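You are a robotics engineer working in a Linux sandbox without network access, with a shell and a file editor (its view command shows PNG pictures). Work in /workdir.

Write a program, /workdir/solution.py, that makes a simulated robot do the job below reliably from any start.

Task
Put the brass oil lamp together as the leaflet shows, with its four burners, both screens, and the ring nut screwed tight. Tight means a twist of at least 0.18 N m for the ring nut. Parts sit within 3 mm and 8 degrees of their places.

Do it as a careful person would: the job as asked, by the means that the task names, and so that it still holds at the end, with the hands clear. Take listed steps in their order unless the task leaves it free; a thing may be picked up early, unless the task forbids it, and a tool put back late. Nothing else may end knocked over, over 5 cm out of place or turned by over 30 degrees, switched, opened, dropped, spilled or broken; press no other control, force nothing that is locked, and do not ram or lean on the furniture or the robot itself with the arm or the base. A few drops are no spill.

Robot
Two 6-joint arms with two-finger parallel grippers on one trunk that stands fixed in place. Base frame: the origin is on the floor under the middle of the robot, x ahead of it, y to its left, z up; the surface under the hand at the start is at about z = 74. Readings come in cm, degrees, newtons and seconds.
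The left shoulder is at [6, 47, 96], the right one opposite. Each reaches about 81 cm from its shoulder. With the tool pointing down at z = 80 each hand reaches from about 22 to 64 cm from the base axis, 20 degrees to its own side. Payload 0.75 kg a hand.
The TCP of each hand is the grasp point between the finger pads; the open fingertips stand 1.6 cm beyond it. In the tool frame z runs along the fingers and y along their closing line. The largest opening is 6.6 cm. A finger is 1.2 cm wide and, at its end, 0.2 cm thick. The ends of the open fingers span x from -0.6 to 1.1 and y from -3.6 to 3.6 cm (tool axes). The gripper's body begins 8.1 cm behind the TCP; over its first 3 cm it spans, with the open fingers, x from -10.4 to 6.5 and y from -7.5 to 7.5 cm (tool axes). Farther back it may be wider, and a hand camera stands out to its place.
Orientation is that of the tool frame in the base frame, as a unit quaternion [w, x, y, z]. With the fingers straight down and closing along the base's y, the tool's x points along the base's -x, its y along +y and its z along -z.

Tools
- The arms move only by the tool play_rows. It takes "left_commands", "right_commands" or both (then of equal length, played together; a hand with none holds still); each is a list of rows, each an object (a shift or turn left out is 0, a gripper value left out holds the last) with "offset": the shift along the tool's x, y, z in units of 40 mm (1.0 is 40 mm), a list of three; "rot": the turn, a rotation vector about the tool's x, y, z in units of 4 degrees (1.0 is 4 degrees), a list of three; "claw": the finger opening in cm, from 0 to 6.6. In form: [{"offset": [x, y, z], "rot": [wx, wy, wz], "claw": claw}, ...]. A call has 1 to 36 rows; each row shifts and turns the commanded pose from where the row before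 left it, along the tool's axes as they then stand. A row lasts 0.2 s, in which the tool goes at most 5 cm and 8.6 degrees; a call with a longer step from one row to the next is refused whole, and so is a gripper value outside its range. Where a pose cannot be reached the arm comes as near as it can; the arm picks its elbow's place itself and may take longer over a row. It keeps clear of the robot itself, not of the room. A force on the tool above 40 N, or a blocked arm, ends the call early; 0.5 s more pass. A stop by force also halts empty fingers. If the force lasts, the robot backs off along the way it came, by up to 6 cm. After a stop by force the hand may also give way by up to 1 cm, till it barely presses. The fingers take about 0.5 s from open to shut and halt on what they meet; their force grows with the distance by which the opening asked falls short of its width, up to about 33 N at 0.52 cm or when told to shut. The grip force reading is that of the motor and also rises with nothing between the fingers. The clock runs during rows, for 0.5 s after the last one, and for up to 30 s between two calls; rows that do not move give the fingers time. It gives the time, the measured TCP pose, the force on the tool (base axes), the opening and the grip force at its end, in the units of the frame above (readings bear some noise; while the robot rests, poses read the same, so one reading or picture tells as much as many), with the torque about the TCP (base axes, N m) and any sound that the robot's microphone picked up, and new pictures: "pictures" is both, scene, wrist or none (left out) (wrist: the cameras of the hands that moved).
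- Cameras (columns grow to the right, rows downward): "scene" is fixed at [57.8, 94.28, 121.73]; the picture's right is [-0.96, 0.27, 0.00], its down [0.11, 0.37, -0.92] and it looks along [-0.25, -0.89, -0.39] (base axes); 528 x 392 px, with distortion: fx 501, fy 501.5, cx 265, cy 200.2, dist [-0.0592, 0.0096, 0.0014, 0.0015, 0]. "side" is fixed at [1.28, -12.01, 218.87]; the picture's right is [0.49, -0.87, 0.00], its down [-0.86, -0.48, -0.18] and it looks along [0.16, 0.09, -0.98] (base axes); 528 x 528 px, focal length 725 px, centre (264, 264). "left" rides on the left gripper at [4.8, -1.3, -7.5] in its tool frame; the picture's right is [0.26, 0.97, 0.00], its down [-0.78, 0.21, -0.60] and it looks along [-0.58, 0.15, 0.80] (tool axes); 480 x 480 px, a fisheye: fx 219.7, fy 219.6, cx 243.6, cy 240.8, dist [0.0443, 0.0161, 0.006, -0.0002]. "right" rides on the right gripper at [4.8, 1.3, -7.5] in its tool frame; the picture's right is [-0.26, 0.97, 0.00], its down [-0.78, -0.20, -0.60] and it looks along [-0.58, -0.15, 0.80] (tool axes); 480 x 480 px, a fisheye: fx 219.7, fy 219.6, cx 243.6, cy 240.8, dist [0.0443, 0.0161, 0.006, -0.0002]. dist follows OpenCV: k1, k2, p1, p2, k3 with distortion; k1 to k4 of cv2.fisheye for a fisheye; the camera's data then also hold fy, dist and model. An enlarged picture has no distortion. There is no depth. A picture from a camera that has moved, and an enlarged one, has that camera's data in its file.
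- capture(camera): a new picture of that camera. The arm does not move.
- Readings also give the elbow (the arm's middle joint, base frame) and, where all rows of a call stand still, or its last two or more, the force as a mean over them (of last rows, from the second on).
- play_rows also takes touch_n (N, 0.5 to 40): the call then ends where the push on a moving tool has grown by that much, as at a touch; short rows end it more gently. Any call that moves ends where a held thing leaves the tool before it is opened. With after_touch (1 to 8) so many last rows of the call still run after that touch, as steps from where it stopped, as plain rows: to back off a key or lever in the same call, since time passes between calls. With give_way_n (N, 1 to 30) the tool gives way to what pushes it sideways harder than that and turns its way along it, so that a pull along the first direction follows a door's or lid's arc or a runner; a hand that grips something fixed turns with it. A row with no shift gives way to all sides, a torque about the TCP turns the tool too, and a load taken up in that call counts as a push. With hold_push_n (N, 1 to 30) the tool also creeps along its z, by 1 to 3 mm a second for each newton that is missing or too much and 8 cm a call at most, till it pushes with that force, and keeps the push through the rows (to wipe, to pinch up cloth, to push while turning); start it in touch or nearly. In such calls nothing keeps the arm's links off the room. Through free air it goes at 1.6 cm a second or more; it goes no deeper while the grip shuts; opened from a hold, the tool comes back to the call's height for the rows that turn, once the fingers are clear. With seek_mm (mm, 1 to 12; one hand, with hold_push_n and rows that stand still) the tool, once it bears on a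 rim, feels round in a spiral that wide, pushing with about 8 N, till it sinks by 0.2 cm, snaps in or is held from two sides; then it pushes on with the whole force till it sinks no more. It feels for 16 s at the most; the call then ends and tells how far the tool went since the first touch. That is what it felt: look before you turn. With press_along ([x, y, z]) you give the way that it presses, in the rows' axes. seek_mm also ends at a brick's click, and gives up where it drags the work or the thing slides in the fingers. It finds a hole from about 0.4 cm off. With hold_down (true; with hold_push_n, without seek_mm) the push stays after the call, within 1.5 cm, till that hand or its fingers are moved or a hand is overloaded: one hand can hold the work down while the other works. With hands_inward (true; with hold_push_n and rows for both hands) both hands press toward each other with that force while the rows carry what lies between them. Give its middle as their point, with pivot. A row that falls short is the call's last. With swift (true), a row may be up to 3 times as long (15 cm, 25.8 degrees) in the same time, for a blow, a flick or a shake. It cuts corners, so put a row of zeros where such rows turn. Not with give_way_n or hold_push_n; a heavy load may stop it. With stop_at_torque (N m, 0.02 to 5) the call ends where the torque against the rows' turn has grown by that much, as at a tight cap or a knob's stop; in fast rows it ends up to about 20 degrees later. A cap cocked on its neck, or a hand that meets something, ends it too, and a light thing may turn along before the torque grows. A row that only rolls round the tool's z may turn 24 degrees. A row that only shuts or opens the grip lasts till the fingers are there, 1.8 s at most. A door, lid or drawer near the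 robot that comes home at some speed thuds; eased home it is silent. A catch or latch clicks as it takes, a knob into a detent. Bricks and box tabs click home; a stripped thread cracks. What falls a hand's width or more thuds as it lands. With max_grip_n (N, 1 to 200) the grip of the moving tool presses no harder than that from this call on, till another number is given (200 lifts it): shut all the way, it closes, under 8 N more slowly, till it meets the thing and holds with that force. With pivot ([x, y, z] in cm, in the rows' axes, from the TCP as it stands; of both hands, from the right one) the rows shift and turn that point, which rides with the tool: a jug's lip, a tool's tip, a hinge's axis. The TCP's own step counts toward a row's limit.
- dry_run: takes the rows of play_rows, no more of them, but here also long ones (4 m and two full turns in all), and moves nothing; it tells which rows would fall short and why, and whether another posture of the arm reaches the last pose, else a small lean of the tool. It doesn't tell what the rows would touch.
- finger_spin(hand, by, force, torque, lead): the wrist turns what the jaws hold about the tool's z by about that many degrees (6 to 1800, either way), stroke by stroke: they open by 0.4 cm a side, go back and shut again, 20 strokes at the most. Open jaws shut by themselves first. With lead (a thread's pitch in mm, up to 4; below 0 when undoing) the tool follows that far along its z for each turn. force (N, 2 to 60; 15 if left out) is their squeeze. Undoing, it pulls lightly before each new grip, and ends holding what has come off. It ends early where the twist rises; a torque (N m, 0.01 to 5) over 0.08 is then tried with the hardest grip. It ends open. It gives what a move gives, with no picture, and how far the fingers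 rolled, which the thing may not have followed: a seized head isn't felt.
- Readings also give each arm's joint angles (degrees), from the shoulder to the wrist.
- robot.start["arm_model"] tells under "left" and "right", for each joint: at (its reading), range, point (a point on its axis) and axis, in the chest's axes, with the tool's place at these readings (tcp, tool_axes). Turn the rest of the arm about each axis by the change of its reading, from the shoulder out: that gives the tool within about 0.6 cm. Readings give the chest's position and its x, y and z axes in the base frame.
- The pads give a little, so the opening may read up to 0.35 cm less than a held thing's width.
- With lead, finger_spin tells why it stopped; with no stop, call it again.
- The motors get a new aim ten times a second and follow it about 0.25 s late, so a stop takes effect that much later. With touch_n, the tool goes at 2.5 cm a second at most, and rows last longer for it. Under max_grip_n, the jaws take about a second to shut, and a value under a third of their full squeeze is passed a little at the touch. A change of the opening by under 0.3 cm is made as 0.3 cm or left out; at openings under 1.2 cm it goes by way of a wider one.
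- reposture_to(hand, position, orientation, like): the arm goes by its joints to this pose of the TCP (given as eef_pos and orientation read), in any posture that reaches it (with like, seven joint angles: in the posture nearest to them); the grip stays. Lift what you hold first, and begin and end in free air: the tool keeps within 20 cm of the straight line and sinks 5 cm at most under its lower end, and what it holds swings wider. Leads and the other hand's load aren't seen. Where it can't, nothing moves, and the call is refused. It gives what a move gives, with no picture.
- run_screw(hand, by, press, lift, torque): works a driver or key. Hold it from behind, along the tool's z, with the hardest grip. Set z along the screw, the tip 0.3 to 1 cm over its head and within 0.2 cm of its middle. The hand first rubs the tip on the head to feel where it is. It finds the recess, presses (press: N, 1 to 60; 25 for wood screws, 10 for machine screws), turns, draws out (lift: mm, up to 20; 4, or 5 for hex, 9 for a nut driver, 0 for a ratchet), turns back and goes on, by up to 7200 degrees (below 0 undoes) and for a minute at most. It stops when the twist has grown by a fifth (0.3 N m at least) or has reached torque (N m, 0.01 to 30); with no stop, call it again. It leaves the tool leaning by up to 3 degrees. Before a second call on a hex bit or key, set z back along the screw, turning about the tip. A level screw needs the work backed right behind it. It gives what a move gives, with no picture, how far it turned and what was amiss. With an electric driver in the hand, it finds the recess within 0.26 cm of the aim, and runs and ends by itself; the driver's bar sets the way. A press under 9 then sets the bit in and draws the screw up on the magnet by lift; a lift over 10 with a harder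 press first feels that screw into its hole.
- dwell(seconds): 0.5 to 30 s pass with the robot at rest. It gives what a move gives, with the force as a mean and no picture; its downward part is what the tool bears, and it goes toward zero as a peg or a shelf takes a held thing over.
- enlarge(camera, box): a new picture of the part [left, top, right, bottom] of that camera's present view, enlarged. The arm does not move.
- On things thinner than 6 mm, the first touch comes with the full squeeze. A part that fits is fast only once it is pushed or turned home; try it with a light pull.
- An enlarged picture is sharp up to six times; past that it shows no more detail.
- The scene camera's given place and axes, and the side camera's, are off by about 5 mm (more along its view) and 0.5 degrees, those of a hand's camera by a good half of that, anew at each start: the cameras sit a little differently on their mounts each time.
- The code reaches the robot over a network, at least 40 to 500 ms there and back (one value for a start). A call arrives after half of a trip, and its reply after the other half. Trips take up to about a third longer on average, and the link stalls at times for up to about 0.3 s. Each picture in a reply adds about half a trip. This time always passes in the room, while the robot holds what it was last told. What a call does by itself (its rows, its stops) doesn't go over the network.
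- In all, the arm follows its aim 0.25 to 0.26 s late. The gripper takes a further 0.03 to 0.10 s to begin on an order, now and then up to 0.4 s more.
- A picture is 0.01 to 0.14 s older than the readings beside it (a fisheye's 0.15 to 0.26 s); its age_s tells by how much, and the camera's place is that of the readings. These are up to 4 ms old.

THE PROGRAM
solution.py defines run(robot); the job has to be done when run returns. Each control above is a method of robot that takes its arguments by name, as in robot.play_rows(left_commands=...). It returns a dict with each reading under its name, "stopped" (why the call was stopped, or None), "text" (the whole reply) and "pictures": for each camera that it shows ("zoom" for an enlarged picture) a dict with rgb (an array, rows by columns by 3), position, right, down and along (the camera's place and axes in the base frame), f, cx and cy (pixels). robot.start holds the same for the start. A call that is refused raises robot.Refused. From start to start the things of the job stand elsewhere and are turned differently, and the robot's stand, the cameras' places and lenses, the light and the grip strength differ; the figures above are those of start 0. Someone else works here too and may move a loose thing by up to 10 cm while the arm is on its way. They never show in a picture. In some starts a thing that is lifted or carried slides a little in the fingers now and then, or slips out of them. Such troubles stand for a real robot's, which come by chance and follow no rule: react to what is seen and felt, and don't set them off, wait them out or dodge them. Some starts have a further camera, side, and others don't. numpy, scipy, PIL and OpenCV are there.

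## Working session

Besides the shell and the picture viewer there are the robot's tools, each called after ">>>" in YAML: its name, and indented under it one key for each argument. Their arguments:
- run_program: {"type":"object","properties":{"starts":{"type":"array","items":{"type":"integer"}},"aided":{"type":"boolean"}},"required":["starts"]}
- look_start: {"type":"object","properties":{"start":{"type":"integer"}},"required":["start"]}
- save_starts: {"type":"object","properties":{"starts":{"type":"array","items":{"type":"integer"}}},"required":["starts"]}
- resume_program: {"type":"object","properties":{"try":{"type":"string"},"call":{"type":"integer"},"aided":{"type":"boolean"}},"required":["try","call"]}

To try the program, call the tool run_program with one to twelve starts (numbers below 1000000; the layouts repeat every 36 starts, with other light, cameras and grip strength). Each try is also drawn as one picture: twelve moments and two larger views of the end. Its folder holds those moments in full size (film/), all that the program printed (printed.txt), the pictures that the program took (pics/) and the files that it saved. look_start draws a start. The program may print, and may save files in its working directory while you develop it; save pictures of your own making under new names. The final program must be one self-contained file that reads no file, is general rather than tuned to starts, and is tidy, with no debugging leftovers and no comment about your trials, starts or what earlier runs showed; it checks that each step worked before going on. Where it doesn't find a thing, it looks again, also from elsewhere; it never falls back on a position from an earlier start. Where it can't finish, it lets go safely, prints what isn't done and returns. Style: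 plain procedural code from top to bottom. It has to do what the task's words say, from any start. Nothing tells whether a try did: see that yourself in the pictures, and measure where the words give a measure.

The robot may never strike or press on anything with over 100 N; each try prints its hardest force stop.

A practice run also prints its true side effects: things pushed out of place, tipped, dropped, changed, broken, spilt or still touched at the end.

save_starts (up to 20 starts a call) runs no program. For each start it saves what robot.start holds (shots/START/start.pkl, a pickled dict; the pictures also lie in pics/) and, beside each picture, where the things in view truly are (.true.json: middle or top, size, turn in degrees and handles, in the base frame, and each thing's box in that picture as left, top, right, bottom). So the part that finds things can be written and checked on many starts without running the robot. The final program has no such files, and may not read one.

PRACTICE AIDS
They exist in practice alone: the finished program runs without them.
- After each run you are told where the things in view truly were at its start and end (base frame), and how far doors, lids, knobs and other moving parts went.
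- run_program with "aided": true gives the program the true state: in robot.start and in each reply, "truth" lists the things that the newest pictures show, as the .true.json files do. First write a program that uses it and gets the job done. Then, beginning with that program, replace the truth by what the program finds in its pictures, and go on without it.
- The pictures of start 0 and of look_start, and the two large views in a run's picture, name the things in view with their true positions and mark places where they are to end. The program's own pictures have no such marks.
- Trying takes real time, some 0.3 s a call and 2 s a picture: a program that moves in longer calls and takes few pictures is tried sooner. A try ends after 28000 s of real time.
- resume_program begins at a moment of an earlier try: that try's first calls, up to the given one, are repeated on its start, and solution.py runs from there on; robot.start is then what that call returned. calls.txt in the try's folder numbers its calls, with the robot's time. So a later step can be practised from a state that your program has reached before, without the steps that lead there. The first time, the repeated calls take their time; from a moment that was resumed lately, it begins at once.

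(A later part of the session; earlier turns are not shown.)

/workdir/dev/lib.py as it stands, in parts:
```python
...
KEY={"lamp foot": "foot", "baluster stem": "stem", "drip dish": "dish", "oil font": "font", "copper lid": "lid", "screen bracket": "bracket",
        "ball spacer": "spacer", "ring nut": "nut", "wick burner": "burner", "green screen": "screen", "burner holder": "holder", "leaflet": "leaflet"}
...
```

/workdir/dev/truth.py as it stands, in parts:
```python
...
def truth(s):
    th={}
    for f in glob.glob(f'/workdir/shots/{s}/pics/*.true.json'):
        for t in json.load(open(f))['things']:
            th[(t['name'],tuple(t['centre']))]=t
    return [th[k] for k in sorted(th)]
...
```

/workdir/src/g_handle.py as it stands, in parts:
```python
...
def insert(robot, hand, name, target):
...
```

```bash
cd /workdir/src; cat g_handle.py
```

```text
# ---------------------------------------------------------------- taking and putting

def lose(name):
    on_table(name, pose_of(name), 3)
    LOST.add(name)


def find_again(robot, hand, name):
    """Look for a part that is not where it was: from here, and then from elsewhere."""
    lose(name)
    scan(robot, hand)
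    search(robot)


def still_there(robot, hand, name):
    """Look at a loose part, and for it if it has been moved. True if it is about where it was."""
    expected = pose_of(name)
    on_table(name, expected, 0.7)
    if not look(robot, hand, name, 3.2):
        find_again(robot, hand, name)
        return False
    return length(difference(pose_of(name), expected) * (1, 1, 1, 5, 5, 5)) < 1.5


def take_over(hand, name):
    """Believe a part to ride with the hand that has shut on it, which has drawn it to the middle between the pads."""
    part, tool, spot = pose_of(name), pose_of(hand), (0, 0, GRIPS[kind(name)][0])
    turn = 0
    if kind(name) == "nut" and not upright(part):   # fingers that come far askew push it round by its body
        askew = (heading(tool[:3, 1]) - heading(part[:3, 0]) + 90) % 180 - 90
        turn = askew - np.clip(askew, -25, 25)
    part = frame(apply(part, spot), rot_z(np.radians(turn)) @ part[:3, :3]) @ frame(-np.array(spot))
    part[:3, 3] -= tool[:3, 1] * apply(inverse(tool) @ part, spot)[1]
    put(name, hand, part, spread(0.15, 0.04, 0.15, 0.8, 3, 3 if kind(name) in SYMMETRY else 0.8)
        + abs(turn) * spread(0, 0.02, 0, 0.2, 0, 0.3))


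def grasp(robot, name, goals):
    """Shut a hand on a part with a grip that suits one of the goals. Gives the hand, or None if the part has moved."""
    def aim(distance):
        tool = pose_of(name) @ inverse(grip)
        return tool @ frame((0, 0, -distance)) if name == "foot" else raised(tool, distance)

    _, hand, grip = plan(name, goals)
    if hand is None:
        raise Trouble("no hand can take the " + name)
    TRIED.append((hand, aim(0)))
    park(robot, OTHER[hand])
    travel(robot, hand, reach(hand, aim(7)), opening(name))
    if not still_there(robot, hand, name):
        return None
    must(slide(robot, hand, aim(4.5)))
    for distance in (2.5, 1.0):
        must(slide(robot, hand, aim(distance)))
        expected = aim(0)
        if look(robot, hand, name, leeway=(3,)) is False or length(difference(aim(0), expected)[:3]) > 0.7:
            raise Trouble("the %s is not between the fingers" % name)
    must(slide(robot, hand, aim(0.4)))
    for _ in range(4):
        must(slide(robot, hand, aim(0.05)))
        if (np.abs(apply(inverse(aim(0)) @ pose_of(hand), PAD) - PAD) < (0.22, 0.45, 0.22)).all():
            break
    jaws(robot, hand, 0)
    if abs(ARMS[hand]["width"] + 0.1 - GRIPS[kind(name)][1]) > 0.4:
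        raise Trouble("the grip on the %s is amiss" % name)
    take_over(hand, name)
    return hand


def gripping(hand):
    return ARMS[hand]["width"] > 0.06


def lift(robot, hand, name):
    """Raise a held part off what it stands on, or off the rod."""
    place = apply(inverse(pose_of("foot")), pose_of(name)[:3, 3])
    height = ROD_TOP + 1.5 - place[2] if length(place[:2]) < 1 else 4
    path = [lifted(hand, ARMS[hand]["joints"], h) for h in np.linspace(0, max(height, 0.5), 12)]
    must(follow(robot, hand, path, 4))


def check_grip(robot, hand, name):
    """Measure how a part sits in the fingers. If that can't be made out, the width has to show that it is there."""
    loosen(name, SLIDE)
    if gripping(hand) and (look(robot, hand, name, leeway=(1.5,)) or look(robot, hand, name, leeway=(5, 10))):
        return
    if not gripping(hand) or abs(ARMS[hand]["width"] + 0.1 - GRIPS[kind(name)][1]) > 0.4:
        raise Trouble("the %s has slipped" % name)
    loosen(name, 5 * SLIDE)


def viewpoints(hand, point, sweep, elsewhere):
    """Postures from which the free hand's camera sees a point from the side, the best first."""
    worker, mount = OTHER[hand], NODES["camera " + hand]["pose"]
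    sight, present = (heading(point - pose_of("camera " + eye)[:3, 3]) for eye in (worker, hand))
    body = mesh(*fingers(ARMS[worker]["width"], FINGER), *[block(*box) for box in HAND_BOXES])
    points = np.concatenate([obstacles(hand)] + [apply(tool, body["cloud"]) for tool in sweep])
    hiding = [(SHAPES[kind(name)], pose_of(name)) for name in things()] + [(body, sweep[0])]
    marks = point + np.array([(0, 0, z) for z in (0.1, 0.5, 1.0)])
    ranked, found = [], []
    for azimuth in YAWS:
        cost = 5 * np.cos(np.radians(azimuth - sight)) ** 2 + 8 * elsewhere * np.cos(np.radians(azimuth - present)) ** 2
        for dip in (10, 25, 40):
            for distance in (19, 24, 30):
                axes, ray = pointing(azimuth, 65 - dip), pointing(azimuth, 90 - dip)[:, 2]
                q = joints_for(hand, frame(point - ray * distance - axes @ mount[:3, 3], axes))
                if q is not None:
                    ranked.append((cost + 2 * strain(q) + distance / 10 + ((dip - 22) / 30) ** 2
                                   + 0.3 * np.abs(q - ARMS[hand]["joints"]).max(), q))
    for cost, q in sorted(ranked, key=lambda entry: entry[0]) + [(np.inf, None)]:
        while found and found[0][0] <= cost:
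            yield found.pop(0)[1]
        gap = 0 if q is None else clearance(hand, q, OPEN, points)
        if gap > 1:
            view = inverse(tool_at(hand, q) @ mount)
            hidden = np.any([covered(shape, view @ pose, apply(view, marks), 1.7) for shape, pose in hiding], 0).mean()
            found = sorted(found + [(cost + 6 * hidden + (4 - min(4, gap)) ** 2, q)], key=lambda entry: entry[0])


def watch(robot, hand, point, sweep, elsewhere=False):
    """Bring the free hand's camera to see a point, clear of the poses that the working hand will take."""
    for q, _ in zip(viewpoints(hand, point, sweep, elsewhere), range(15)):
        path = route(hand, q)
        if path is not None:
            must(follow(robot, hand, path, 16, OPEN))
            return


def top_part():
    return max(filter(on_lamp, SEATS), key=SEATS.get, default="foot")


def check_lamp(robot, hand):
    """See that the lamp still stands where it stood."""
    expected = pose_of("foot")[:3, 3]
    marks = dict.fromkeys([name for name in ("font", top_part()) if on_lamp(name)] + ["foot"])
    for leeway in ((), (3, 10)):
        if any(any([look(robot, eye, name, leeway=leeway) for name in marks]) for eye in (hand, OTHER[hand])):
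            break
    else:
        if not on_lamp("stem"):
            find_again(robot, hand, "foot")
    if length(pose_of("foot")[:3, 3] - expected) > 2:
        DONE.discard("foot")
        raise Trouble("the lamp has been moved")


def compare(robot, hand, name, parent, point):
    """With both cameras, measure round a point a held part and what it is to go onto. Gives the doubt that is left."""
    loosen(name, SLIDE)
    cloud = cloud_of(name)
    near = cloud[np.linalg.norm(cloud - apply(pose_of(name), (0, 0, 1)), axis=1) < 4]
    pictures = [close_picture(robot, eye, np.r_[points, [point, point - (0, 0, 2)]], 1.0)
                for eye, points in ((OTHER[hand], cloud if name == "dish" else near), (hand, near))]
    part_seen = [observe(picture, name, leeway=(2,)) for picture in pictures]
    if not any(part_seen):
        check_grip(robot, hand, name)
        return np.inf
    if parent == "foot" and on_lamp("stem"):
        for picture in pictures:
            observe(picture, top_part())
    if not any([observe(picture, parent, leeway=(1.5,)) for picture in pictures]):
        return np.inf
    return largest_doubt((sensitivity(name, point) - sensitivity(parent, point))[:2])


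def holding(name, target, height):
    """The tool's pose at which the held part is a height above its goal."""
    return raised(goal_pose(target), height) @ inverse(NODES[name]["pose"])


def mouth_of(target):
    """The top of the rod, or the mouth of the hole, by which a goal is reached."""
    return raised(goal_pose(target), target["rise"])[:3, 3]


def off_goal(name, target):
    return difference(pose_of(name), goal_pose(target))


def carry(robot, hand, name, goals):
    """Bring the held part over the easiest of its goals. Gives that goal."""
    for hover in (3, 1.5):
        target = best_goal(name, hand, NODES[name]["pose"], goals, {}, hover)[1]
        if target is not None:
            travel(robot, hand, reach(hand, holding(name, target, target["rise"] + hover)))
            return target
    raise Trouble("the %s can't be put down as it is held" % name)


def line_up(robot, hand, name, target):
    """Come down in steps till the part hangs just over its rod or hole. Errors are mended on the way down only."""
    parent, rise, limit = target["parent"], target["rise"], 0.05 if kind(name) == "screen" else 0.1
    if parent != "foot":
        loosen(parent, spread(0, 0, 0, 0, 0, 2))
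    clear = False
    for attempt in range(7):
        if not clear:
            if attempt:
                must(slide(robot, hand, holding(name, target, rise + 1.5)))
                compare(robot, hand, name, parent, mouth_of(target))
            watch(robot, OTHER[hand], mouth_of(target), [holding(name, target, rise * k) for k in (1, 0.5, 0)], attempt > 0)
            check_lamp(robot, OTHER[hand])
            compare(robot, hand, name, parent, mouth_of(target))
        for height in (1.4, 0.75, 0.35):
            must(slide(robot, hand, holding(name, target, rise + height)))
            clear = compare(robot, hand, name, parent, mouth_of(target)) < 0.11 + 0.01 * attempt
        off = off_goal(name, target)
        if clear and length(off[:2]) < limit + 0.01 * attempt and length(off[3:5]) < 0.04:
            return
    raise Trouble("the %s can't be lined up" % name)


def lower(robot, hand, name, target):
    """Lower a part that is lined up, looking on the way. False if it sticks; one that slips out goes on by itself."""
    rise = target["rise"]
    first = max(0.0, rise - 1.5)
    for height in [rise - 0.6, *np.linspace(first, 0, int(first / 5) + 1 + (first > 0))]:
        reply = slide(robot, hand, holding(name, target, height), 3, free=False)
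        if not gripping(hand):
            return True
        must(reply)
        compare(robot, hand, name, target["parent"], pose_of(name)[:3, 3])
        off = off_goal(name, target)
        if length(off[:2]) > 0.5 or off[2] > height + (0.9 if height else 0.45) or np.degrees(length(off[3:5])) > 7:
            return False
    return True


def set_down(robot, hand, name, target):
    for height in (2, 0.8, 0):
        must(slide(robot, hand, holding(name, target, height), 3, free=height > 0))
    let_go(robot, hand, name, target)
    look(robot, hand, name)


def insert(robot, hand, name, target):
    for _ in range(5):
        line_up(robot, hand, name, target)
        seated = lower(robot, hand, name, target)
        loosen("foot", spread(0.15, 0.15, 0, 0, 0, 0))   # the lamp may have been drawn aside a little
        if seated:
            let_go(robot, hand, name, target)
            return confirm(robot, name, target)
        height = target["rise"] + 1.5 - off_goal(name, target)[2]
        must(slide(robot, hand, raised(pose_of(hand), height), 3, free=False))
    raise Trouble("the %s doesn't go into its place" % name)


def back_off(robot, hand):
    q = joints_for(hand, pose_of(hand) @ frame((0, 0, -4)))
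    follow(robot, hand, [lifted(hand, ARMS[hand]["joints"], 4) if q is None else q], 5)
    if ARMS[hand]["adrift"]:
        take_command(robot, hand)


def let_go(robot, hand, name, target):
    jaws(robot, hand, min(OPEN, GRIPS[kind(name)][1] + 1))
    pose = goal_pose(target)
    pose = pose @ turned(heading((inverse(pose) @ pose_of(name))[:3, 0]))
    if target["parent"] is None:
        on_table(name, pose, 0.4)
    else:
        put(name, target["parent"], pose, spread(0.05, 0.05, 0.15, 1.5, 1.5, 3 if kind(name) in SYMMETRY else 0.1))
    back_off(robot, hand)


def seen_on_lamp(robot, name):
    """Look at a part on the lamp from where the hands are, and then from elsewhere."""
    if any([look(robot, eye, name, leeway=(2,)) for eye in HANDS if showing(eye, name) > 0.3]):
        return True
    loosen(name, spread(0.1, 0.1, 0.3, 4, 4, 0))
    for eye in HANDS:
        park(robot, OTHER[eye])
        watch(robot, eye, apply(pose_of(name), SHAPES[kind(name)]["middle"]), [pose_of(OTHER[eye])])
        if look(robot, eye, name, leeway=(2,)):
            return True
    return False


def confirm(robot, name, target):
    """See that a part that was let go sits in its place. If it doesn't, it counts as loose again."""
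    if not seen_on_lamp(robot, name):
        if kind(name) in ("burner", "screen", "nut"):   # the others can't leave the rod
            lose(name)
            raise Trouble("the %s is not in its place" % name)
        return
    off = off_goal(name, target)
    if length(off[:3]) > 0.3 or np.degrees(length(off[3:6 if name == "bracket" else 5])) > 5.5:
        on_table(name, pose_of(name), 0.2)
        raise Trouble("the %s doesn't sit right" % name)


def move(robot, name, goals):
    """Take a part and put it at one of the goals, unless it turns out to have been moved."""
    hand = grasp(robot, name, goals)
    if hand is not None:
        lift(robot, hand, name)
        check_grip(robot, hand, name)
        target = carry(robot, hand, name, goals)
        check_grip(robot, hand, name)
        (insert if target["parent"] else set_down)(robot, hand, name, target)


def slide_foot(robot, site):
    """The foot is more than a hand may lift, so it is drawn over the table by its rod."""
    target = goal(None, frame(site, pose_of("foot")[:3, :3]), 0)
    hand = grasp(robot, "foot", [target])
    if hand is not None:
        tool = frame(pose_of(hand)[:3, 3] + (site - pose_of("foot")[:3, 3]) * (1, 1, 0), pose_of(hand)[:3, :3])
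        must(slide(robot, hand, tool, 3, free=False))
        let_go(robot, hand, "foot", goal(None, frame((*pose_of("foot")[:2, 3], TABLE)), 0))
        still_there(robot, hand, "foot")


# ---------------------------------------------------------------- screwing the nut down

RING_TOP = 6.1   # the height on the nut at which the TCP is held to pinch the top of the ring by its faces
TIGHT = 0.38     # N m as read at the wrist, whose friction adds about 0.05


def roll(robot, hand, degrees, sink=0.0, pace=8.0, **options):
    """Turn the last joint alone, by a pace in degrees a row."""
    start, count = ARMS[hand]["command"], int(abs(degrees) / pace) + 1
    return send(robot, hand, [start @ frame((0, 0, sink * share), rot_z(np.radians(degrees * share)))
                              for share in np.arange(1, count + 1) / count], **options)


def on_ring(hand):
    """The pose in which a hand pinches the ring from straight above, its wrist with room to turn on."""
    nut = NODES["nut"]["pose"]
    for turn in (0, 180):
        tool = pose_of("foot") @ frame((0, 0, nut[2, 3] + RING_TOP), pointing(heading(nut[:3, 0]) + turn, 0))
        q = joints_for(hand, tool)
        if q is not None and -136 < np.degrees(q[5]) < 46:
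            return tool
    raise Trouble("the nut is beyond the %s arm" % hand)


def measure_nut(robot):
    loosen("foot", spread(0.08, 0.08, 0, 0, 0, 0))
    for eye in HANDS:
        observe(close_picture(robot, eye, cloud_of("nut"), 1.0), "nut")


def stroke(robot, hand):
    """Pinch the ring, turn it by about half a turn and let go. True if it has come tight."""
    jaws(robot, hand, 0)
    if not 0.35 < ARMS[hand]["width"] < 1.2:
        raise Trouble("the grip on the nut's ring is amiss")
    start, twist = np.degrees(ARMS[hand]["joints"][5]), 0.0
    if roll(robot, hand, 90 - start, 0.1, stop_at_torque=0.2)["stopped"]:
        for _ in range(12):
            twist = roll(robot, hand, 4, pace=2.1)[hand + "_torque"][2]
            if twist > TIGHT:
                break
    turn = np.degrees(ARMS[hand]["joints"][5]) - start
    jaws(robot, hand, 5.8)
    NODES["nut"]["pose"] = raised(NODES["nut"]["pose"], -PITCH * turn / 360) @ turned(-turn)
    loosen("nut", spread(0, 0, 0.04, 0, 0, 6))
    return twist > TIGHT


def screw(robot):
    hand = min(HANDS, key=lambda hand: length((pose_of("foot")[:3, 3] - SHOULDER[hand])[:2]))
    if not seen_on_lamp(robot, "nut"):
        lose("nut")
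        raise Trouble("the nut is not on the rod")
    park(robot, OTHER[hand])
    travel(robot, hand, reach(hand, raised(on_ring(hand), 3)), 5.8)
    watch(robot, OTHER[hand], apply(pose_of("nut"), (0, 0, 1)), [on_ring(hand) @ turned(a) for a in range(0, 360, 45)])
    for _ in range(22):
        measure_nut(robot)
        off = difference(pose_of(hand), on_ring(hand))
        if length(off[:2]) > 0.2 or abs(off[2]) > 0.5 or abs(off[5]) > 0.1:
            for height in (0.6, 0):
                must(slide(robot, hand, raised(on_ring(hand), height)))
        if stroke(robot, hand):
            break
        if ARMS[hand]["adrift"]:
            take_command(robot, hand)
        must(roll(robot, hand, -180, -0.04))
    else:
        raise Trouble("the nut doesn't come tight")
    measure_nut(robot)
    back_off(robot, hand)
    if NODES["nut"]["pose"][2, 3] > NUT_HOME + 0.3:
        raise Trouble("the nut jams above its seat")
```

```bash
cd /workdir/src; cat z_debug.py build.sh x_run.py; cd ../dev; cat brief.sh lib.py replay.py pp.py
```

```text
# ======================================================== development aids (not part of the final program)
import time as _time, pickle as _pickle, traceback as _tb
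np.set_printoptions(precision=2, suppress=True, linewidth=200)
_D = {"n": 0, "log": open("log.txt", "w", buffering=1), "t": 0.0, "truth": {}, "pics": 0, "cpu": _time.process_time(), "fits": []}
def log(*a):
    print("%6.1f" % _D["t"], *a, file=_D["log"])
_note = note
def note(reply):
    _D["t"] = reply["t"]; _D["reply"] = reply
    if reply.get("stopped"): log("STOPPED", reply["stopped"])
    for w in ("thud", "click", "crack", "sound", "heard"):
        for l in reply["text"].split("\n"):
            if w in l.lower(): log("SOUND", l[:200])
    return _note(reply)
_KEY = {"lamp foot": "foot", "baluster stem": "stem", "drip dish": "dish", "oil font": "font", "copper lid": "lid", "screen bracket": "bracket",
        "ball spacer": "spacer", "ring nut": "nut", "wick burner": "burner", "green screen": "screen", "burner holder": "holder", "leaflet": "leaflet"}
def _truth(name, truth):
    c = apply(pose_of(name), SHAPES[kind(name)]["middle"])
    ts = [t for t in truth or [] if _KEY.get(t["name"]) == kind(name)]
    if not ts: return ""
    t = min(ts, key=lambda t: length(np.array(t["centre"]) - c))
    return "true %s yaw %s tilt %s err %s" % (t["centre"], t["yaw"], t["tilt"], c - t["centre"])
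class _Spy:
    def __init__(self, robot): self.r = robot; self.start = robot.start; self.Refused = robot.Refused
    def __getattr__(self, k):
        def call(**kw):
            r = getattr(self.r, k)(**kw); _D["calls"] = _D.get("calls", 0) + 1
            if k in ("capture", "enlarge"):
                _D["pics"] += 1; _D["truth"] = r.get("truth")
                for p in r["pictures"].values(): p["id"] = _D["pics"]; p["truth"] = r.get("truth")
            return r
        return call
_fit = fit
def fit(picture, name):
    r = _fit(picture, name); _D["n"] += 1
    im = picture["rgb"][..., ::-1].copy()
    if r is not None:
        for u in r["places"]: cv2.circle(im, tuple(np.round(u * 16).astype(int).tolist()), 12, (255, 0, 255) if sound(r) else (255, 255, 0), -1, cv2.LINE_AA, 4)
        r["name"] = name; r["truth"] = picture.get("truth")
    txt = "none" if r is None else "e%.2f f%.2f s%.1f n%d%s" % (r["edges"], r["filled"], r["surprise"], len(r["places"]), "" if sound(r) else " BAD")
    cv2.putText(im, txt, (4, 470), 0, .55, (0, 255, 255), 1)
    cv2.imwrite("f%03d_%s.jpg" % (_D["n"], name.replace(" ", "")), im, [1, 88])
    log("  fit f%03d pic %d %s %s: %s" % (_D["n"], picture.get("id", 0), picture["hand"], name, txt))
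    if _D.get("keep") and r is not None and sound(r) and name not in HANDS:
        _D["fits"].append((name, {k: picture[k] for k in ("id", "f", "cx", "cy", "hand")}, inverse(pose_of("camera " + picture["hand"])) @ pose_of(name), r["information"], r["pull"], ARMS[picture["hand"]]["joints"].copy()))
    return r
_believe = believe
def believe(r):
    n = r.get("name", ""); n = n if n in NODES and kind(n) in SHAPES else None
    a = pose_of(n) if n else None
    _believe(r)
    if n: d = difference(pose_of(n), a); log("     -> %s at %s moved %s %s" % (n, pose_of(n)[:3, 3], d[:3], np.degrees(d[3:])), _truth(n, r["truth"]))
def report(truth=None):
    for h in HANDS:
        sd = np.sqrt(np.diag(COVARIANCE))
        log(h, "offsets", np.degrees(ARMS[h]["offsets"]), "sd", np.degrees(sd[NODES["joints " + h]["index"]]), "mount", NODES["camera " + h]["pose"][:3, 3], sd[NODES["camera " + h]["index"]][:3], "lag", np.degrees(ARMS[h]["lag"]).round(2).tolist())
    for n in things():
        M = pose_of(n); log(n, M[:3, 3], "yaw %.1f tilt %.1f" % (np.degrees(np.arctan2(M[1, 0], M[0, 0])), np.degrees(np.arccos(min(1, M[2, 2])))), "LOST" * (n in LOST), _truth(n, truth))
def all_truth(robot):
    return [t for c in ("side", "scene") if c in robot.start["pictures"] for t in robot.capture(camera=c).get("truth") or []]
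def save_state(tag):
    _pickle.dump((NODES, {h: {k: v for k, v in a.items()} for h, a in ARMS.items()}, COVARIANCE, LOST, _D.get("calls", 0), DONE), open("state_%s.pkl" % tag, "wb"))
    log("STATE", tag, "call", _D.get("calls", 0))
def load_state(path):
    n, a, c, l, calls, done = _pickle.load(open(path, "rb")); DONE.update(done)
    NODES.update(n); ARMS.update(a); COVARIANCE[:] = c; LOST.update(l); _D["calls"] = calls
_jaws = jaws
def jaws(robot, hand, width, **k):
    r = _jaws(robot, hand, width, **k); log("  jaws", hand, width, "->", r[hand + "_gripper_width"], r[hand + "_gripper_force"], r[hand + "_wrist_force"]); return r
_follow = follow
def follow(robot, hand, path, speed, claw=None, free=True, **k):
    r = _follow(robot, hand, path, speed, claw, free, **k); T = pose_of(hand); d = difference(T, tool_at(hand, path[-1]))
    log("  move", hand, "call", _D.get("calls", 0), T[:3, 3], "az %.0f tilt %.0f" % (heading(T[:3, 2]), angle_between(T[:3, 2], np.array([0, 0, -1.0]))), "miss", d[:3], "%.1f" % np.degrees(length(d[3:])), "F", r[hand + "_wrist_force"], "w", r[hand + "_gripper_width"]); return r
def _traced(fn):
    def wrapped(*a, **k):
        log(">", fn.__name__, *[x for x in a if isinstance(x, (str, int, float))])
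        try: return fn(*a, **k)
        except Trouble as e: log("<", fn.__name__, "TROUBLE", e); raise
    return wrapped
for _n in ("scan", "move", "screw", "watch", "insert", "set_down", "let_go", "search", "grasp", "slide_foot", "find_again", "free_hand", "inspect", "confirm", "lose", "take_command", "check_lamp", "lower"):
    if _n in globals(): globals()[_n] = _traced(globals()[_n])
_compare = compare
def compare(robot, hand, name, parent, point):
    r = _compare(robot, hand, name, parent, point)
    log("  compare", name, "%.3f" % r); return r
_close_picture = close_picture
def close_picture(robot, hand, points, margin):
    _pickle.dump((NODES, {h: {k: v for k, v in a.items() if k != "lens"} for h, a in ARMS.items()}, COVARIANCE.astype(np.float32), LOST), open("st_%d.pkl" % (_D["pics"] + 1), "wb"))
    return _close_picture(robot, hand, points, margin)
_off_goal = off_goal
def off_goal(name, target):
    o = _off_goal(name, target); log("  off", name, o[:3], np.degrees(o[3:])); return o
_stroke = stroke
def stroke(robot, hand):
    o = difference(pose_of(hand), on_ring(hand)); r = _stroke(robot, hand)
    log("  stroke: hand off", o[:3], "nut above home %.2f" % (NODES["nut"]["pose"][2, 3] - NUT_HOME), r); return r
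_roll = roll
def roll(robot, hand, degrees, *a, **k):
    r = _roll(robot, hand, degrees, *a, **k)
    if degrees > 0: log("  roll %.0f" % degrees, r[hand + "_torque"], r[hand + "_gripper_width"])
    return r
_lamp_site = lamp_site
def lamp_site():
    r = _lamp_site(); log("site", r, "foot", pose_of("foot")[:3, 3]); return r
_work_on = work_on
def work_on(robot, name):
    _D["step"] = _D.get("step", 0) + 1
    if name != "survey": save_state("%02d%s" % (_D["step"], name.replace(" ", "")))
    log("== work_on", name, "cpu %.0f" % (_time.process_time() - _D["cpu"]))
    try: _work_on(robot, name)
    except Trouble as e: log("== TROUBLE", e); raise
    if name == "survey": report(robot.start.get("truth"))
#!/bin/bash
cd /workdir/src; cat [a-h]_*.py > /workdir/solution.py
if [ -n "$1" ]; then cat z_debug.py $1 >> /workdir/solution.py; fi
python -c "import ast;ast.parse(open('/workdir/solution.py').read())"; wc -l /workdir/solution.py
_run = run
def run(robot):
    robot = _Spy(robot)
    try: _run(robot)
    except Exception: print(_tb.format_exc()[-700:]); log(_tb.format_exc())
    report(all_truth(robot))
    print("t", _D["t"], "pics", _D["pics"], "cpu %.0f" % (_time.process_time() - _D["cpu"]))
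#!/bin/bash
# brief.sh run pattern nth before after : log without the bulk
W=400 /workdir/dev/ctx.sh "$@" | sed -e 's/true \[[^]]*\] yaw [^ ]* //' -e 's/ moved .* tilt / tilt /' -e 's/call [0-9]* //' -e 's/  */ /g' | cut -c1-${W:-130}
import glob,sys,os
sys.path.insert(0,'/workdir/dev')
exec(''.join(open(f).read() for f in sorted(glob.glob('/workdir/src/[a-h]_*.py'))))
import pickle,json
from truth import truth,load
np.set_printoptions(precision=2,suppress=True,linewidth=200)
KEY={"lamp foot": "foot", "baluster stem": "stem", "drip dish": "dish", "oil font": "font", "copper lid": "lid", "screen bracket": "bracket",
        "ball spacer": "spacer", "ring nut": "nut", "wick burner": "burner", "green screen": "screen", "burner holder": "holder", "leaflet": "leaflet"}
def true_pose(t):
    k=KEY[t['name']]; R=rot_z(np.radians(t['yaw']+(45 if k=='font' else 90 if k=='leaflet' else 0)))@rot_x(np.radians(t['tilt']))
    M=frame(np.array(t['centre'])-R@SHAPES[k]['middle'],R)
    if t['tilt']==0 and abs(M[2,3]-74)<.15: M[2,3]=74
    return M
from lib import *
import glob
class Fake:
    """Plays back the pictures of a run; an enlargement is the recorded one, from the same place, that lies nearest."""
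    def __init__(s,run):
        s.pics=[]; n=int(run.split('start')[1]); s.start=load(n)
        for f in sorted(glob.glob(f'/workdir/runs/{run}/pics/*.json'),key=lambda f:int(os.path.basename(f).split('_')[0])):
            if 'true' in f or os.path.basename(f).startswith('000'): continue
            d=json.load(open(f)); d['file']=f[:-4]+'png'; s.pics.append(d)
        s.mount={h:inverse(read_tool(s.start,h))@camera_pose(s.start['pictures'][h]) for h in HANDS}; s.r=dict(s.start)
    def pic(s,i):
        d=dict(s.pics[i-1]); d['rgb']=cv2.imread(d['file'])[...,::-1].copy(); return d
    def goto(s,i,hand):
        p=s.pic(i); T=camera_pose(p)@inverse(s.mount[hand]); x,y,z,w=Rotation.from_matrix(T[:3,:3]).as_quat()
        s.r[hand+'_eef_pos']=T[:3,3]; s.r[hand+'_orientation']=[w,x,y,z]; note(s.r); return prepared(p,hand)
def at(run,i,hand):
    """The state just before enlargement i, and that picture."""
    F=Fake(run); n,a,c,l=pickle.load(open(f'/workdir/runs/{run}/st_{i}.pkl','rb'))
    NODES.clear();NODES.update(n);ARMS.update(a);COVARIANCE[:]=c;LOST.clear();LOST.update(l)
    for h in HANDS: ARMS[h]['lens']=F.start['pictures'][h]
    return prepared(F.pic(i),hand)
import sys,glob,os,cv2,numpy as np
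run=sys.argv[1]; nc=int(sys.argv[2]); sc=float(sys.argv[3])
fs=[f for f in sorted(glob.glob(f'/workdir/runs/{run}/pics/*.png'),key=lambda f:int(os.path.basename(f).split('_')[0])) if not os.path.basename(f).startswith('000')]
ims=[]
for i in sys.argv[4:]:
    im=cv2.resize(cv2.imread(fs[int(i)-1]),(int(480*sc),)*2,interpolation=cv2.INTER_AREA); cv2.putText(im,i,(3,14),0,.5,(0,255,255),1); ims.append(im)
while len(ims)%nc: ims.append(0*ims[0])
cv2.imwrite('/workdir/dev/g.png',np.vstack([np.hstack(ims[k:k+nc]) for k in range(0,len(ims),nc)]))
```

```bash
cd /workdir; ls runs/027_start15 | head -30; cat runs/027_start15/printed.txt | head -20; grep -n "guess\|^ *[0-9.]* > \|burner" runs/027_start15/log.txt | cut -c1-170 | head -120
```

```text
calls.txt
f001_left.jpg
f002_left.jpg
f003_right.jpg
f004_right.jpg
f005_dishguess.jpg
f006_fontguess.jpg
f007_bracketguess.jpg
f008_spacerguess.jpg
f009_burnerguess.jpg
f010_burnerguess.jpg
f011_lidguess.jpg
f012_burnerguess.jpg
f013_burnerguess.jpg
f014_burnerguess.jpg
f015_burnerguess.jpg
f016_burnerguess.jpg
f017_burnerguess.jpg
f018_screenguess.jpg
f019_screenguess.jpg
f020_bracket.jpg
f021_font.jpg
f022_screen1.jpg
f023_screen2.jpg
f024_footguess.jpg
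f025_stemguess.jpg
f026_stemguess.jpg
f027_spacerguess.jpg
f028_spacerguess.jpg
f029_spacerguess.jpg
not found: burner
not found: burner
not done: survey, foot, stem, dish, font, burner 1, burner 2, burner 3, burner 4, lid, bracket, spacer, nut, tightening, screen 1, screen 2, inspection
t 358.8 pics 190 cpu 71
4:   5.3 > take_command left
11:  15.7 > take_command right
16:  20.4 > search
18:  22.3 > scan left
19:  22.3   fit f005 pic 6 left dish guess: e0.80 f0.98 s3.3 n233
20:  22.3   fit f006 pic 8 left font guess: e0.79 f0.99 s1.5 n327
21:  22.3   fit f007 pic 9 left bracket guess: e0.82 f0.99 s0.5 n243
22:  22.3   fit f008 pic 9 left spacer guess: e0.27 f0.63 s5.7 n82 BAD
23:  22.3   fit f009 pic 9 left burner guess: e0.50 f0.91 s8.0 n44 BAD
24:  22.3   fit f010 pic 10 left burner guess: e0.46 f0.99 s1.1 n73
25:  22.3   fit f011 pic 11 left lid guess: e0.81 f0.99 s0.8 n136
27:  33.9 > scan right
28:  33.9   fit f012 pic 14 right burner guess: e0.77 f0.77 s0.6 n69
29:  33.9   fit f013 pic 14 right burner guess: e0.44 f0.56 s1.1 n75 BAD
30:  33.9   fit f014 pic 15 right burner guess: e0.78 f0.77 s0.3 n82
31:  33.9   fit f015 pic 15 right burner guess: e0.50 f0.66 s2.2 n87 BAD
32:  33.9   fit f016 pic 16 right burner guess: e0.74 f0.78 s0.2 n80
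33:  33.9   fit f017 pic 16 right burner guess: e0.57 f0.82 s2.5 n79
34:  33.9   fit f018 pic 19 right screen guess: e0.71 f0.89 s0.9 n151
35:  33.9   fit f019 pic 20 right screen guess: e0.69 f0.87 s0.4 n157
37:  49.6 > scan left
46:  49.6   fit f024 pic 26 left foot guess: e0.82 f0.96 s0.5 n425
47:  49.6   fit f025 pic 28 left stem guess: e0.77 f0.98 s0.4 n267
48:  49.6   fit f026 pic 28 left stem guess: e0.50 f0.95 s1.6 n266
49:  49.6   fit f027 pic 28 left spacer guess: e0.38 f0.96 s1.5 n210 BAD
50:  49.6   fit f028 pic 29 left spacer guess: e0.66 f0.98 s0.4 n87
51:  49.6   fit f029 pic 29 left spacer guess: e0.79 f0.98 s0.2 n82
52:  49.6   fit f030 pic 29 left burner guess: e0.54 f0.96 s1.2 n42
53:  49.6   fit f031 pic 30 left burner guess: e0.42 f0.75 s4.2 n96 BAD
56:  69.7 > scan right
69:  69.7   fit f038 pic 41 right nut guess: e0.78 f0.99 s0.8 n255
70:  69.7   fit f039 pic 41 right burner guess: e0.52 f0.94 s2.5 n102
71:  69.7   fit f040 pic 41 right nut guess: e0.26 f0.54 s0.4 n208 BAD
74:  86.2 > scan left
83:  86.2   fit f045 pic 48 left burner guess: e0.52 f0.81 s4.9 n74 BAD
84:  86.2   fit f046 pic 49 left burner guess: e0.37 f0.72 s5.3 n77 BAD
87: 102.6 > scan right
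96: 102.6   fit f051 pic 55 right burner 1: e0.73 f0.80 s1.4 n47
97: 102.6      -> burner 1 at [ 28.01 -31.69  74.  ] moved [-0.08  0.05 -0.  ] [-0.  0.  0.] true [28.8, -31.5, 75.6] yaw -158.0 tilt 0 err [-0.79 -0.18 -0.  ]
98: 102.6   fit f052 pic 56 right burner 2: e0.77 f0.75 s0.7 n70
99: 102.6      -> burner 2 at [ 35.29 -27.14  74.  ] moved [-0.01  0.01  0.  ] [-0.  0.  0.] true [36.0, -26.9, 75.6] yaw 55.0 tilt 0 err [-0.71 -0.24  0.  ]
102: 117.0 > scan left
111: 117.0   fit f057 pic 64 left burner guess: e0.38 f0.73 s4.4 n48 BAD
112: 117.0   fit f058 pic 65 left burner guess: e0.35 f0.75 s4.3 n57 BAD
115: 128.5 > scan right
122: 128.5   fit f062 pic 70 right burner 1: e0.75 f0.78 s0.9 n48
123: 128.5      -> burner 1 at [ 28.02 -31.66  74.  ] moved [-0. -0. -0.] [-0. -0.  0.] true [28.8, -31.5, 75.6] yaw -158.0 tilt 0 err [-0.78 -0.16 -0.  ]
124: 128.5   fit f063 pic 71 right burner 2: e0.72 f0.82 s0.6 n57
125: 128.5      -> burner 2 at [ 35.28 -27.12  74.  ] moved [-0.   -0.01  0.  ] [-0. -0.  0.] true [36.0, -26.9, 75.6] yaw 55.0 tilt 0 err [-0.72 -0.22  0.  ]
126: 128.5   fit f064 pic 72 right burner 3: e0.82 f0.83 s0.8 n59
127: 128.5      -> burner 3 at [ 39.84 -23.94  74.  ] moved [-0.02 -0.02  0.  ] [-0.01 -0.    0.  ] true [40.6, -23.7, 75.6] yaw 173.0 tilt 0 err [-0.76 -0.24  0.  ]
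130: 140.4 > scan left
143: 140.4   fit f071 pic 81 left burner guess: e0.43 f0.78 s4.7 n78 BAD
144: 140.4   fit f072 pic 82 left burner guess: e0.40 f0.78 s4.7 n79 BAD
147: 155.0 > scan right
158: 155.0   fit f078 pic 89 right burner 1: e0.75 f0.85 s1.2 n67
159: 155.0      -> burner 1 at [ 28.15 -31.69  73.99] moved [0.04 0.   0.  ] [-0.01 -0.    0.  ] true [28.8, -31.5, 75.6] yaw -158.0 tilt 0 err [-0.65 -0.19 -0.01]
162: 167.6 > scan left
169: 176.6 > scan right
176: 176.6   fit f084 pic 97 right burner 3: e0.75 f0.77 s0.4 n51
177: 176.6      -> burner 3 at [ 39.93 -23.95  74.  ] moved [-0.    0.01  0.  ] [ 0. -0.  0.] true [40.6, -23.7, 75.6] yaw 173.0 tilt 0 err [-0.67 -0.25  0.  ]
178: 176.6 < search TROUBLE not found: burner
179: 176.6 == TROUBLE not found: burner
180: 176.6 > free_hand left
183: 183.7 > free_hand right
189: 190.2 > take_command left
196: 199.8 > take_command right
201: 204.5 > search
203: 206.5 > scan left
211: 211.1 > scan right
218: 211.1   fit f095 pic 110 right burner 1: e0.77 f0.75 s0.5 n64
219: 211.1      -> burner 1 at [ 28.17 -31.67  73.99] moved [0.02 0.   0.  ] [-0.  0. -0.] true [28.8, -31.5, 75.6] yaw -158.0 tilt 0 err [-0.63 -0.17 -0.01]
220: 211.1   fit f096 pic 111 right burner 2: e0.79 f0.75 s0.6 n76
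221: 211.1      -> burner 2 at [ 35.4  -27.14  74.  ] moved [-0.01 -0.   -0.  ] [-0.  0.  0.] true [36.0, -26.9, 75.6] yaw 55.0 tilt 0 err [-0.6  -0.24  0.  ]
222: 211.1   fit f097 pic 112 right burner 3: e0.77 f0.78 s1.2 n80
223: 211.1      -> burner 3 at [ 39.97 -23.95  74.  ] moved [-0.01 -0.01 -0.  ] [-0.  0.  0.] true [40.6, -23.7, 75.6] yaw 173.0 tilt 0 err [-0.63 -0.25  0.  ]
225: 219.8 > scan left
238: 219.8   fit f104 pic 121 left burner guess: e0.39 f0.74 s5.6 n96 BAD
239: 219.8   fit f105 pic 122 left burner guess: e0.39 f0.81 s4.5 n95 BAD
242: 235.5 > scan right
257: 250.3 > scan left
266: 250.3   fit f116 pic 137 left burner guess: e0.35 f0.75 s3.7 n74 BAD
267: 250.3   fit f117 pic 138 left burner guess: e0.52 f0.82 s5.4 n76 BAD
270: 267.2 > scan right
279: 267.2   fit f122 pic 144 right burner 1: e0.76 f0.78 s0.5 n48
280: 267.2      -> burner 1 at [ 28.17 -31.66  74.  ] moved [0. 0. 0.] [-0.  0.  0.] true [28.8, -31.5, 75.6] yaw -158.0 tilt 0 err [-0.63 -0.16 -0.  ]
281: 267.2   fit f123 pic 145 right burner 2: e0.77 f0.72 s0.8 n70
282: 267.2      -> burner 2 at [ 35.41 -27.13  74.  ] moved [0.   0.01 0.  ] [-0.  0.  0.] true [36.0, -26.9, 75.6] yaw 55.0 tilt 0 err [-0.59 -0.23  0.  ]
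285: 281.8 > scan left
294: 281.8   fit f128 pic 153 left burner guess: e0.38 f0.74 s4.2 n47 BAD
295: 281.8   fit f129 pic 154 left burner guess: e0.40 f0.71 s4.4 n50 BAD
298: 293.1 > scan right
305: 293.1   fit f133 pic 159 right burner 1: e0.75 f0.80 s0.5 n48
306: 293.1      -> burner 1 at [ 28.18 -31.66  73.99] moved [-0. -0. -0.] [-0. -0.  0.] true [28.8, -31.5, 75.6] yaw -158.0 tilt 0 err [-0.62 -0.16 -0.01]
307: 293.1   fit f134 pic 160 right burner 2: e0.78 f0.81 s0.5 n58
308: 293.1      -> burner 2 at [ 35.41 -27.12  74.  ] moved [ 0. -0.  0.] [-0. -0.  0.] true [36.0, -26.9, 75.6] yaw 55.0 tilt 0 err [-0.59 -0.22  0.  ]
309: 293.1   fit f135 pic 161 right burner 3: e0.82 f0.85 s0.6 n59
310: 293.1      -> burner 3 at [ 39.97 -23.94  74.  ] moved [ 0. -0.  0.] [-0.01 -0.   -0.  ] true [40.6, -23.7, 75.6] yaw 173.0 tilt 0 err [-0.63 -0.24 -0.  ]
313: 305.9 > scan left
326: 305.9   fit f142 pic 170 left burner guess: e0.39 f0.79 s4.4 n93 BAD
327: 305.9   fit f143 pic 171 left burner guess: e0.41 f0.70 s5.2 n84 BAD
330: 320.1 > scan right
341: 320.1   fit f149 pic 178 right burner 1: e0.78 f0.84 s0.8 n67
342: 320.1      -> burner 1 at [ 28.2  -31.67  73.99] moved [0.01 0.   0.  ] [-0. -0.  0.] true [28.8, -31.5, 75.6] yaw -158.0 tilt 0 err [-0.6  -0.17 -0.01]
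345: 333.4 > scan left
352: 343.1 > scan right
359: 343.1   fit f155 pic 188 right burner 3: e0.75 f0.79 s0.5 n51
360: 343.1      -> burner 3 at [ 39.99 -23.96  74.  ] moved [0. 0. 0.] [ 0. -0.  0.] true [40.6, -23.7, 75.6] yaw 173.0 tilt 0 err [-0.61 -0.26 -0.  ]
361: 343.1 < search TROUBLE not found: burner
362: 343.1 == TROUBLE not found: burner
363: 343.1 > free_hand left
366: 350.2 > free_hand right
377: 358.8 burner 1 [ 28.2  -31.67  73.99] yaw -0.0 tilt 0.0  true [28.8, -31.5, 75.6] yaw -158.0 tilt 0 err [-0.6  -0.17 -0.01]
378: 358.8 burner 2 [ 35.43 -27.14  74.  ] yaw 0.0 tilt 0.0  true [36.0, -26.9, 75.6] yaw 55.0 tilt 0 err [-0.57 -0.24  0.  ]
379: 358.8 burner 3 [ 39.99 -23.96  74.  ] yaw 0.0 tilt 0.0  true [40.6, -23.7, 75.6] yaw 173.0 tilt 0 err [-0.61 -0.26 -0.  ]
```

```bash
cd /workdir; python dev/pp.py 027_start15 3 0.9 21 33 48 49 81 82; ls runs/027_start15/*.png runs/027_start15/film | head -30
```

```text
runs/027_start15/film.png

runs/027_start15/film:
00_0s.png
01_25s.png
02_42s.png
03_66s.png
04_86s.png
05_114s.png
06_137s.png
07_173s.png
08_206s.png
09_262s.png
10_310s.png
11_360s.png
```

View /workdir/dev/g.png

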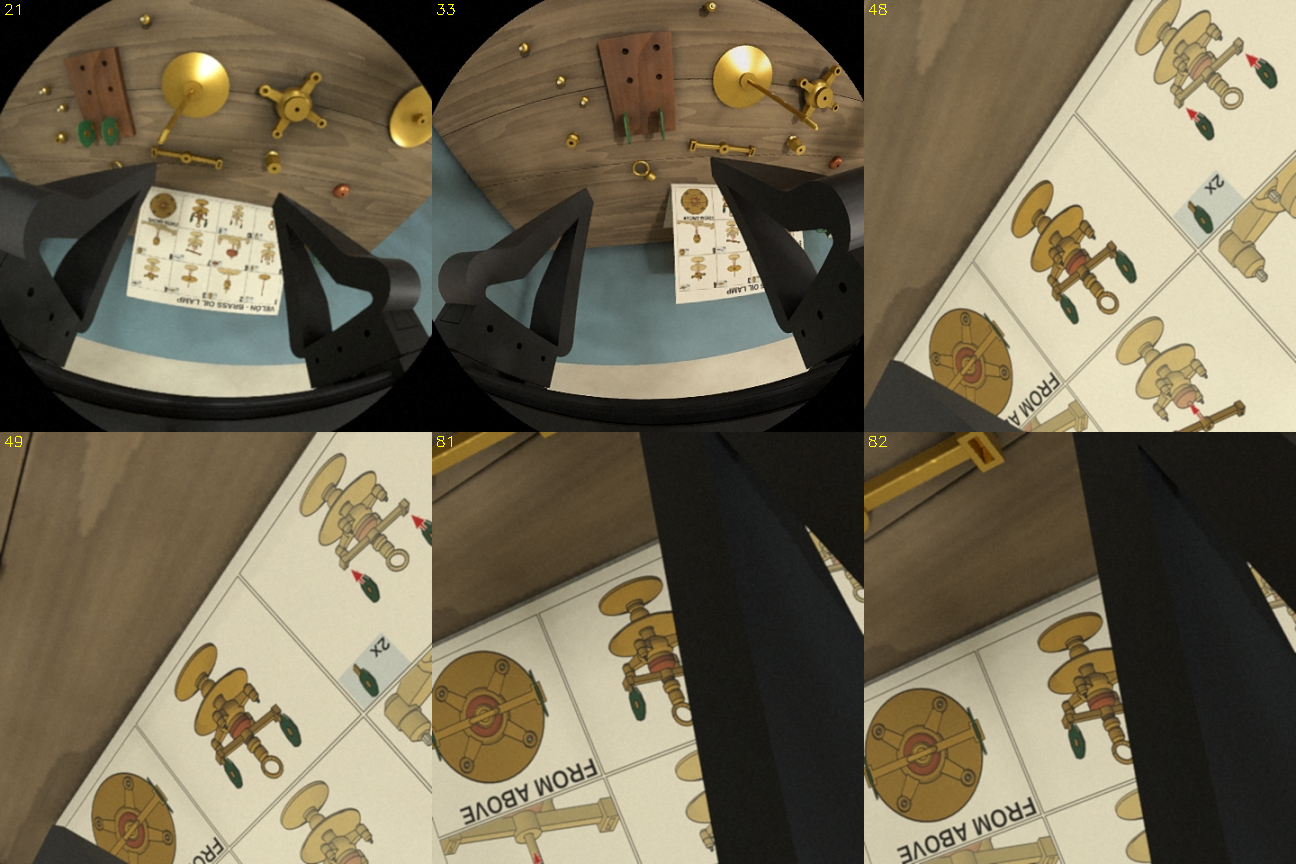

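```bash
cd /workdir; ls runs/027_start15/pics | grep -v zoom | grep png | grep -v "^000" | head -30; python - <<'E'
import glob,os
fs=[f for f in sorted(glob.glob('/workdir/runs/027_start15/pics/*.png'),key=lambda f:int(os.path.basename(f).split('_')[0])) if not os.path.basename(f).startswith('000')]
print([ (i+1) for i,f in enumerate(fs) if 'zoom' not in f])
E
```

```text
019_left.png
029_right.png
042_left.png
059_right.png
073_left.png
085_right.png
098_left.png
109_right.png
120_left.png
133_right.png
143_left.png
149_right.png
176_left.png
181_right.png
190_left.png
203_right.png
214_left.png
225_right.png
237_left.png
246_right.png
257_left.png
269_right.png
280_left.png
286_right.png
298_side.png
299_scene.png
[5, 12, 21, 33, 42, 50, 59, 66, 74, 83, 90, 93, 102, 106, 113, 123, 131, 139, 148, 155, 163, 172, 180, 184, 189, 190]
```

```bash
cd /workdir; python dev/pp.py 027_start15 4 0.7 5 12 42 50 59 66 74 83 90 93 189 190
```

```text
(no output)
```

View /workdir/dev/g.png

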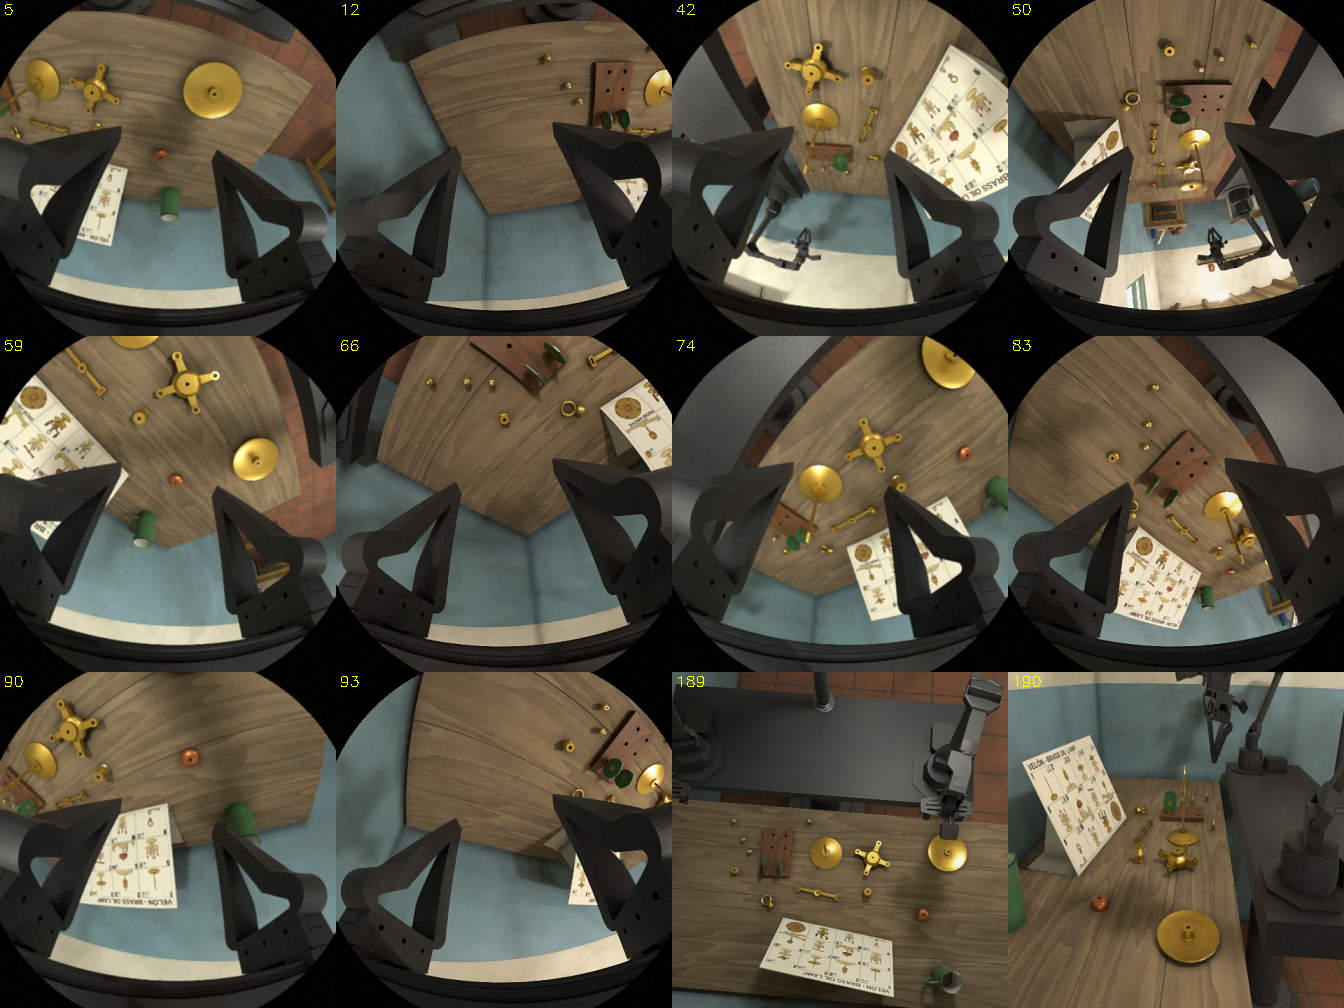

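```bash
cd /workdir; ls shots | tr '\n' ' '; cat dev/truth.py; python - <<'E'
import sys; sys.path.insert(0,'/workdir/dev')
from lib import *
import collections
ex=collections.defaultdict(list); pos=[]
for s in sorted(map(int,os.listdir('shots'))):
    for t in truth(s):
        if t['name'] not in KEY: ex[t['name']].append((s,t['centre'],t.get('size')))
        elif t['name'] not in('leaflet',): pos.append(t['centre'])
for k,v in ex.items(): print(k,v)
pos=np.array(pos); print(pos.min(0),pos.max(0))
E
```

```text
0 1 10 11 12 13 14 15 16 17 18 19 2 20 21 22 23 24 25 26 27 28 29 3 30 31 32 33 34 35 4 5 6 7 8 9 import json,glob,pickle
def truth(s):
    th={}
    for f in glob.glob(f'/workdir/shots/{s}/pics/*.true.json'):
        for t in json.load(open(f))['things']:
            th[(t['name'],tuple(t['centre']))]=t
    return [th[k] for k in sorted(th)]
def load(s): return pickle.load(open(f'/workdir/shots/{s}/start.pkl','rb'))
[ 20.4 -50.3  74.7] [69.8 53.4 84.5]
```

```bash
cd /workdir; python - <<'E'
import cv2,numpy as np,glob
ims=[]
for s in range(36):
    f=glob.glob(f'shots/{s}/pics/*side.png') or glob.glob(f'shots/{s}/pics/*scene.png')
    im=cv2.resize(cv2.imread(f[0]),(260,260),interpolation=cv2.INTER_AREA); cv2.putText(im,str(s),(3,14),0,.5,(0,255,255),1); ims.append(im)
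cv2.imwrite('dev/g.png',np.vstack([np.hstack(ims[k:k+6]) for k in range(0,36,6)]))
E
```

```text
(no output)
```

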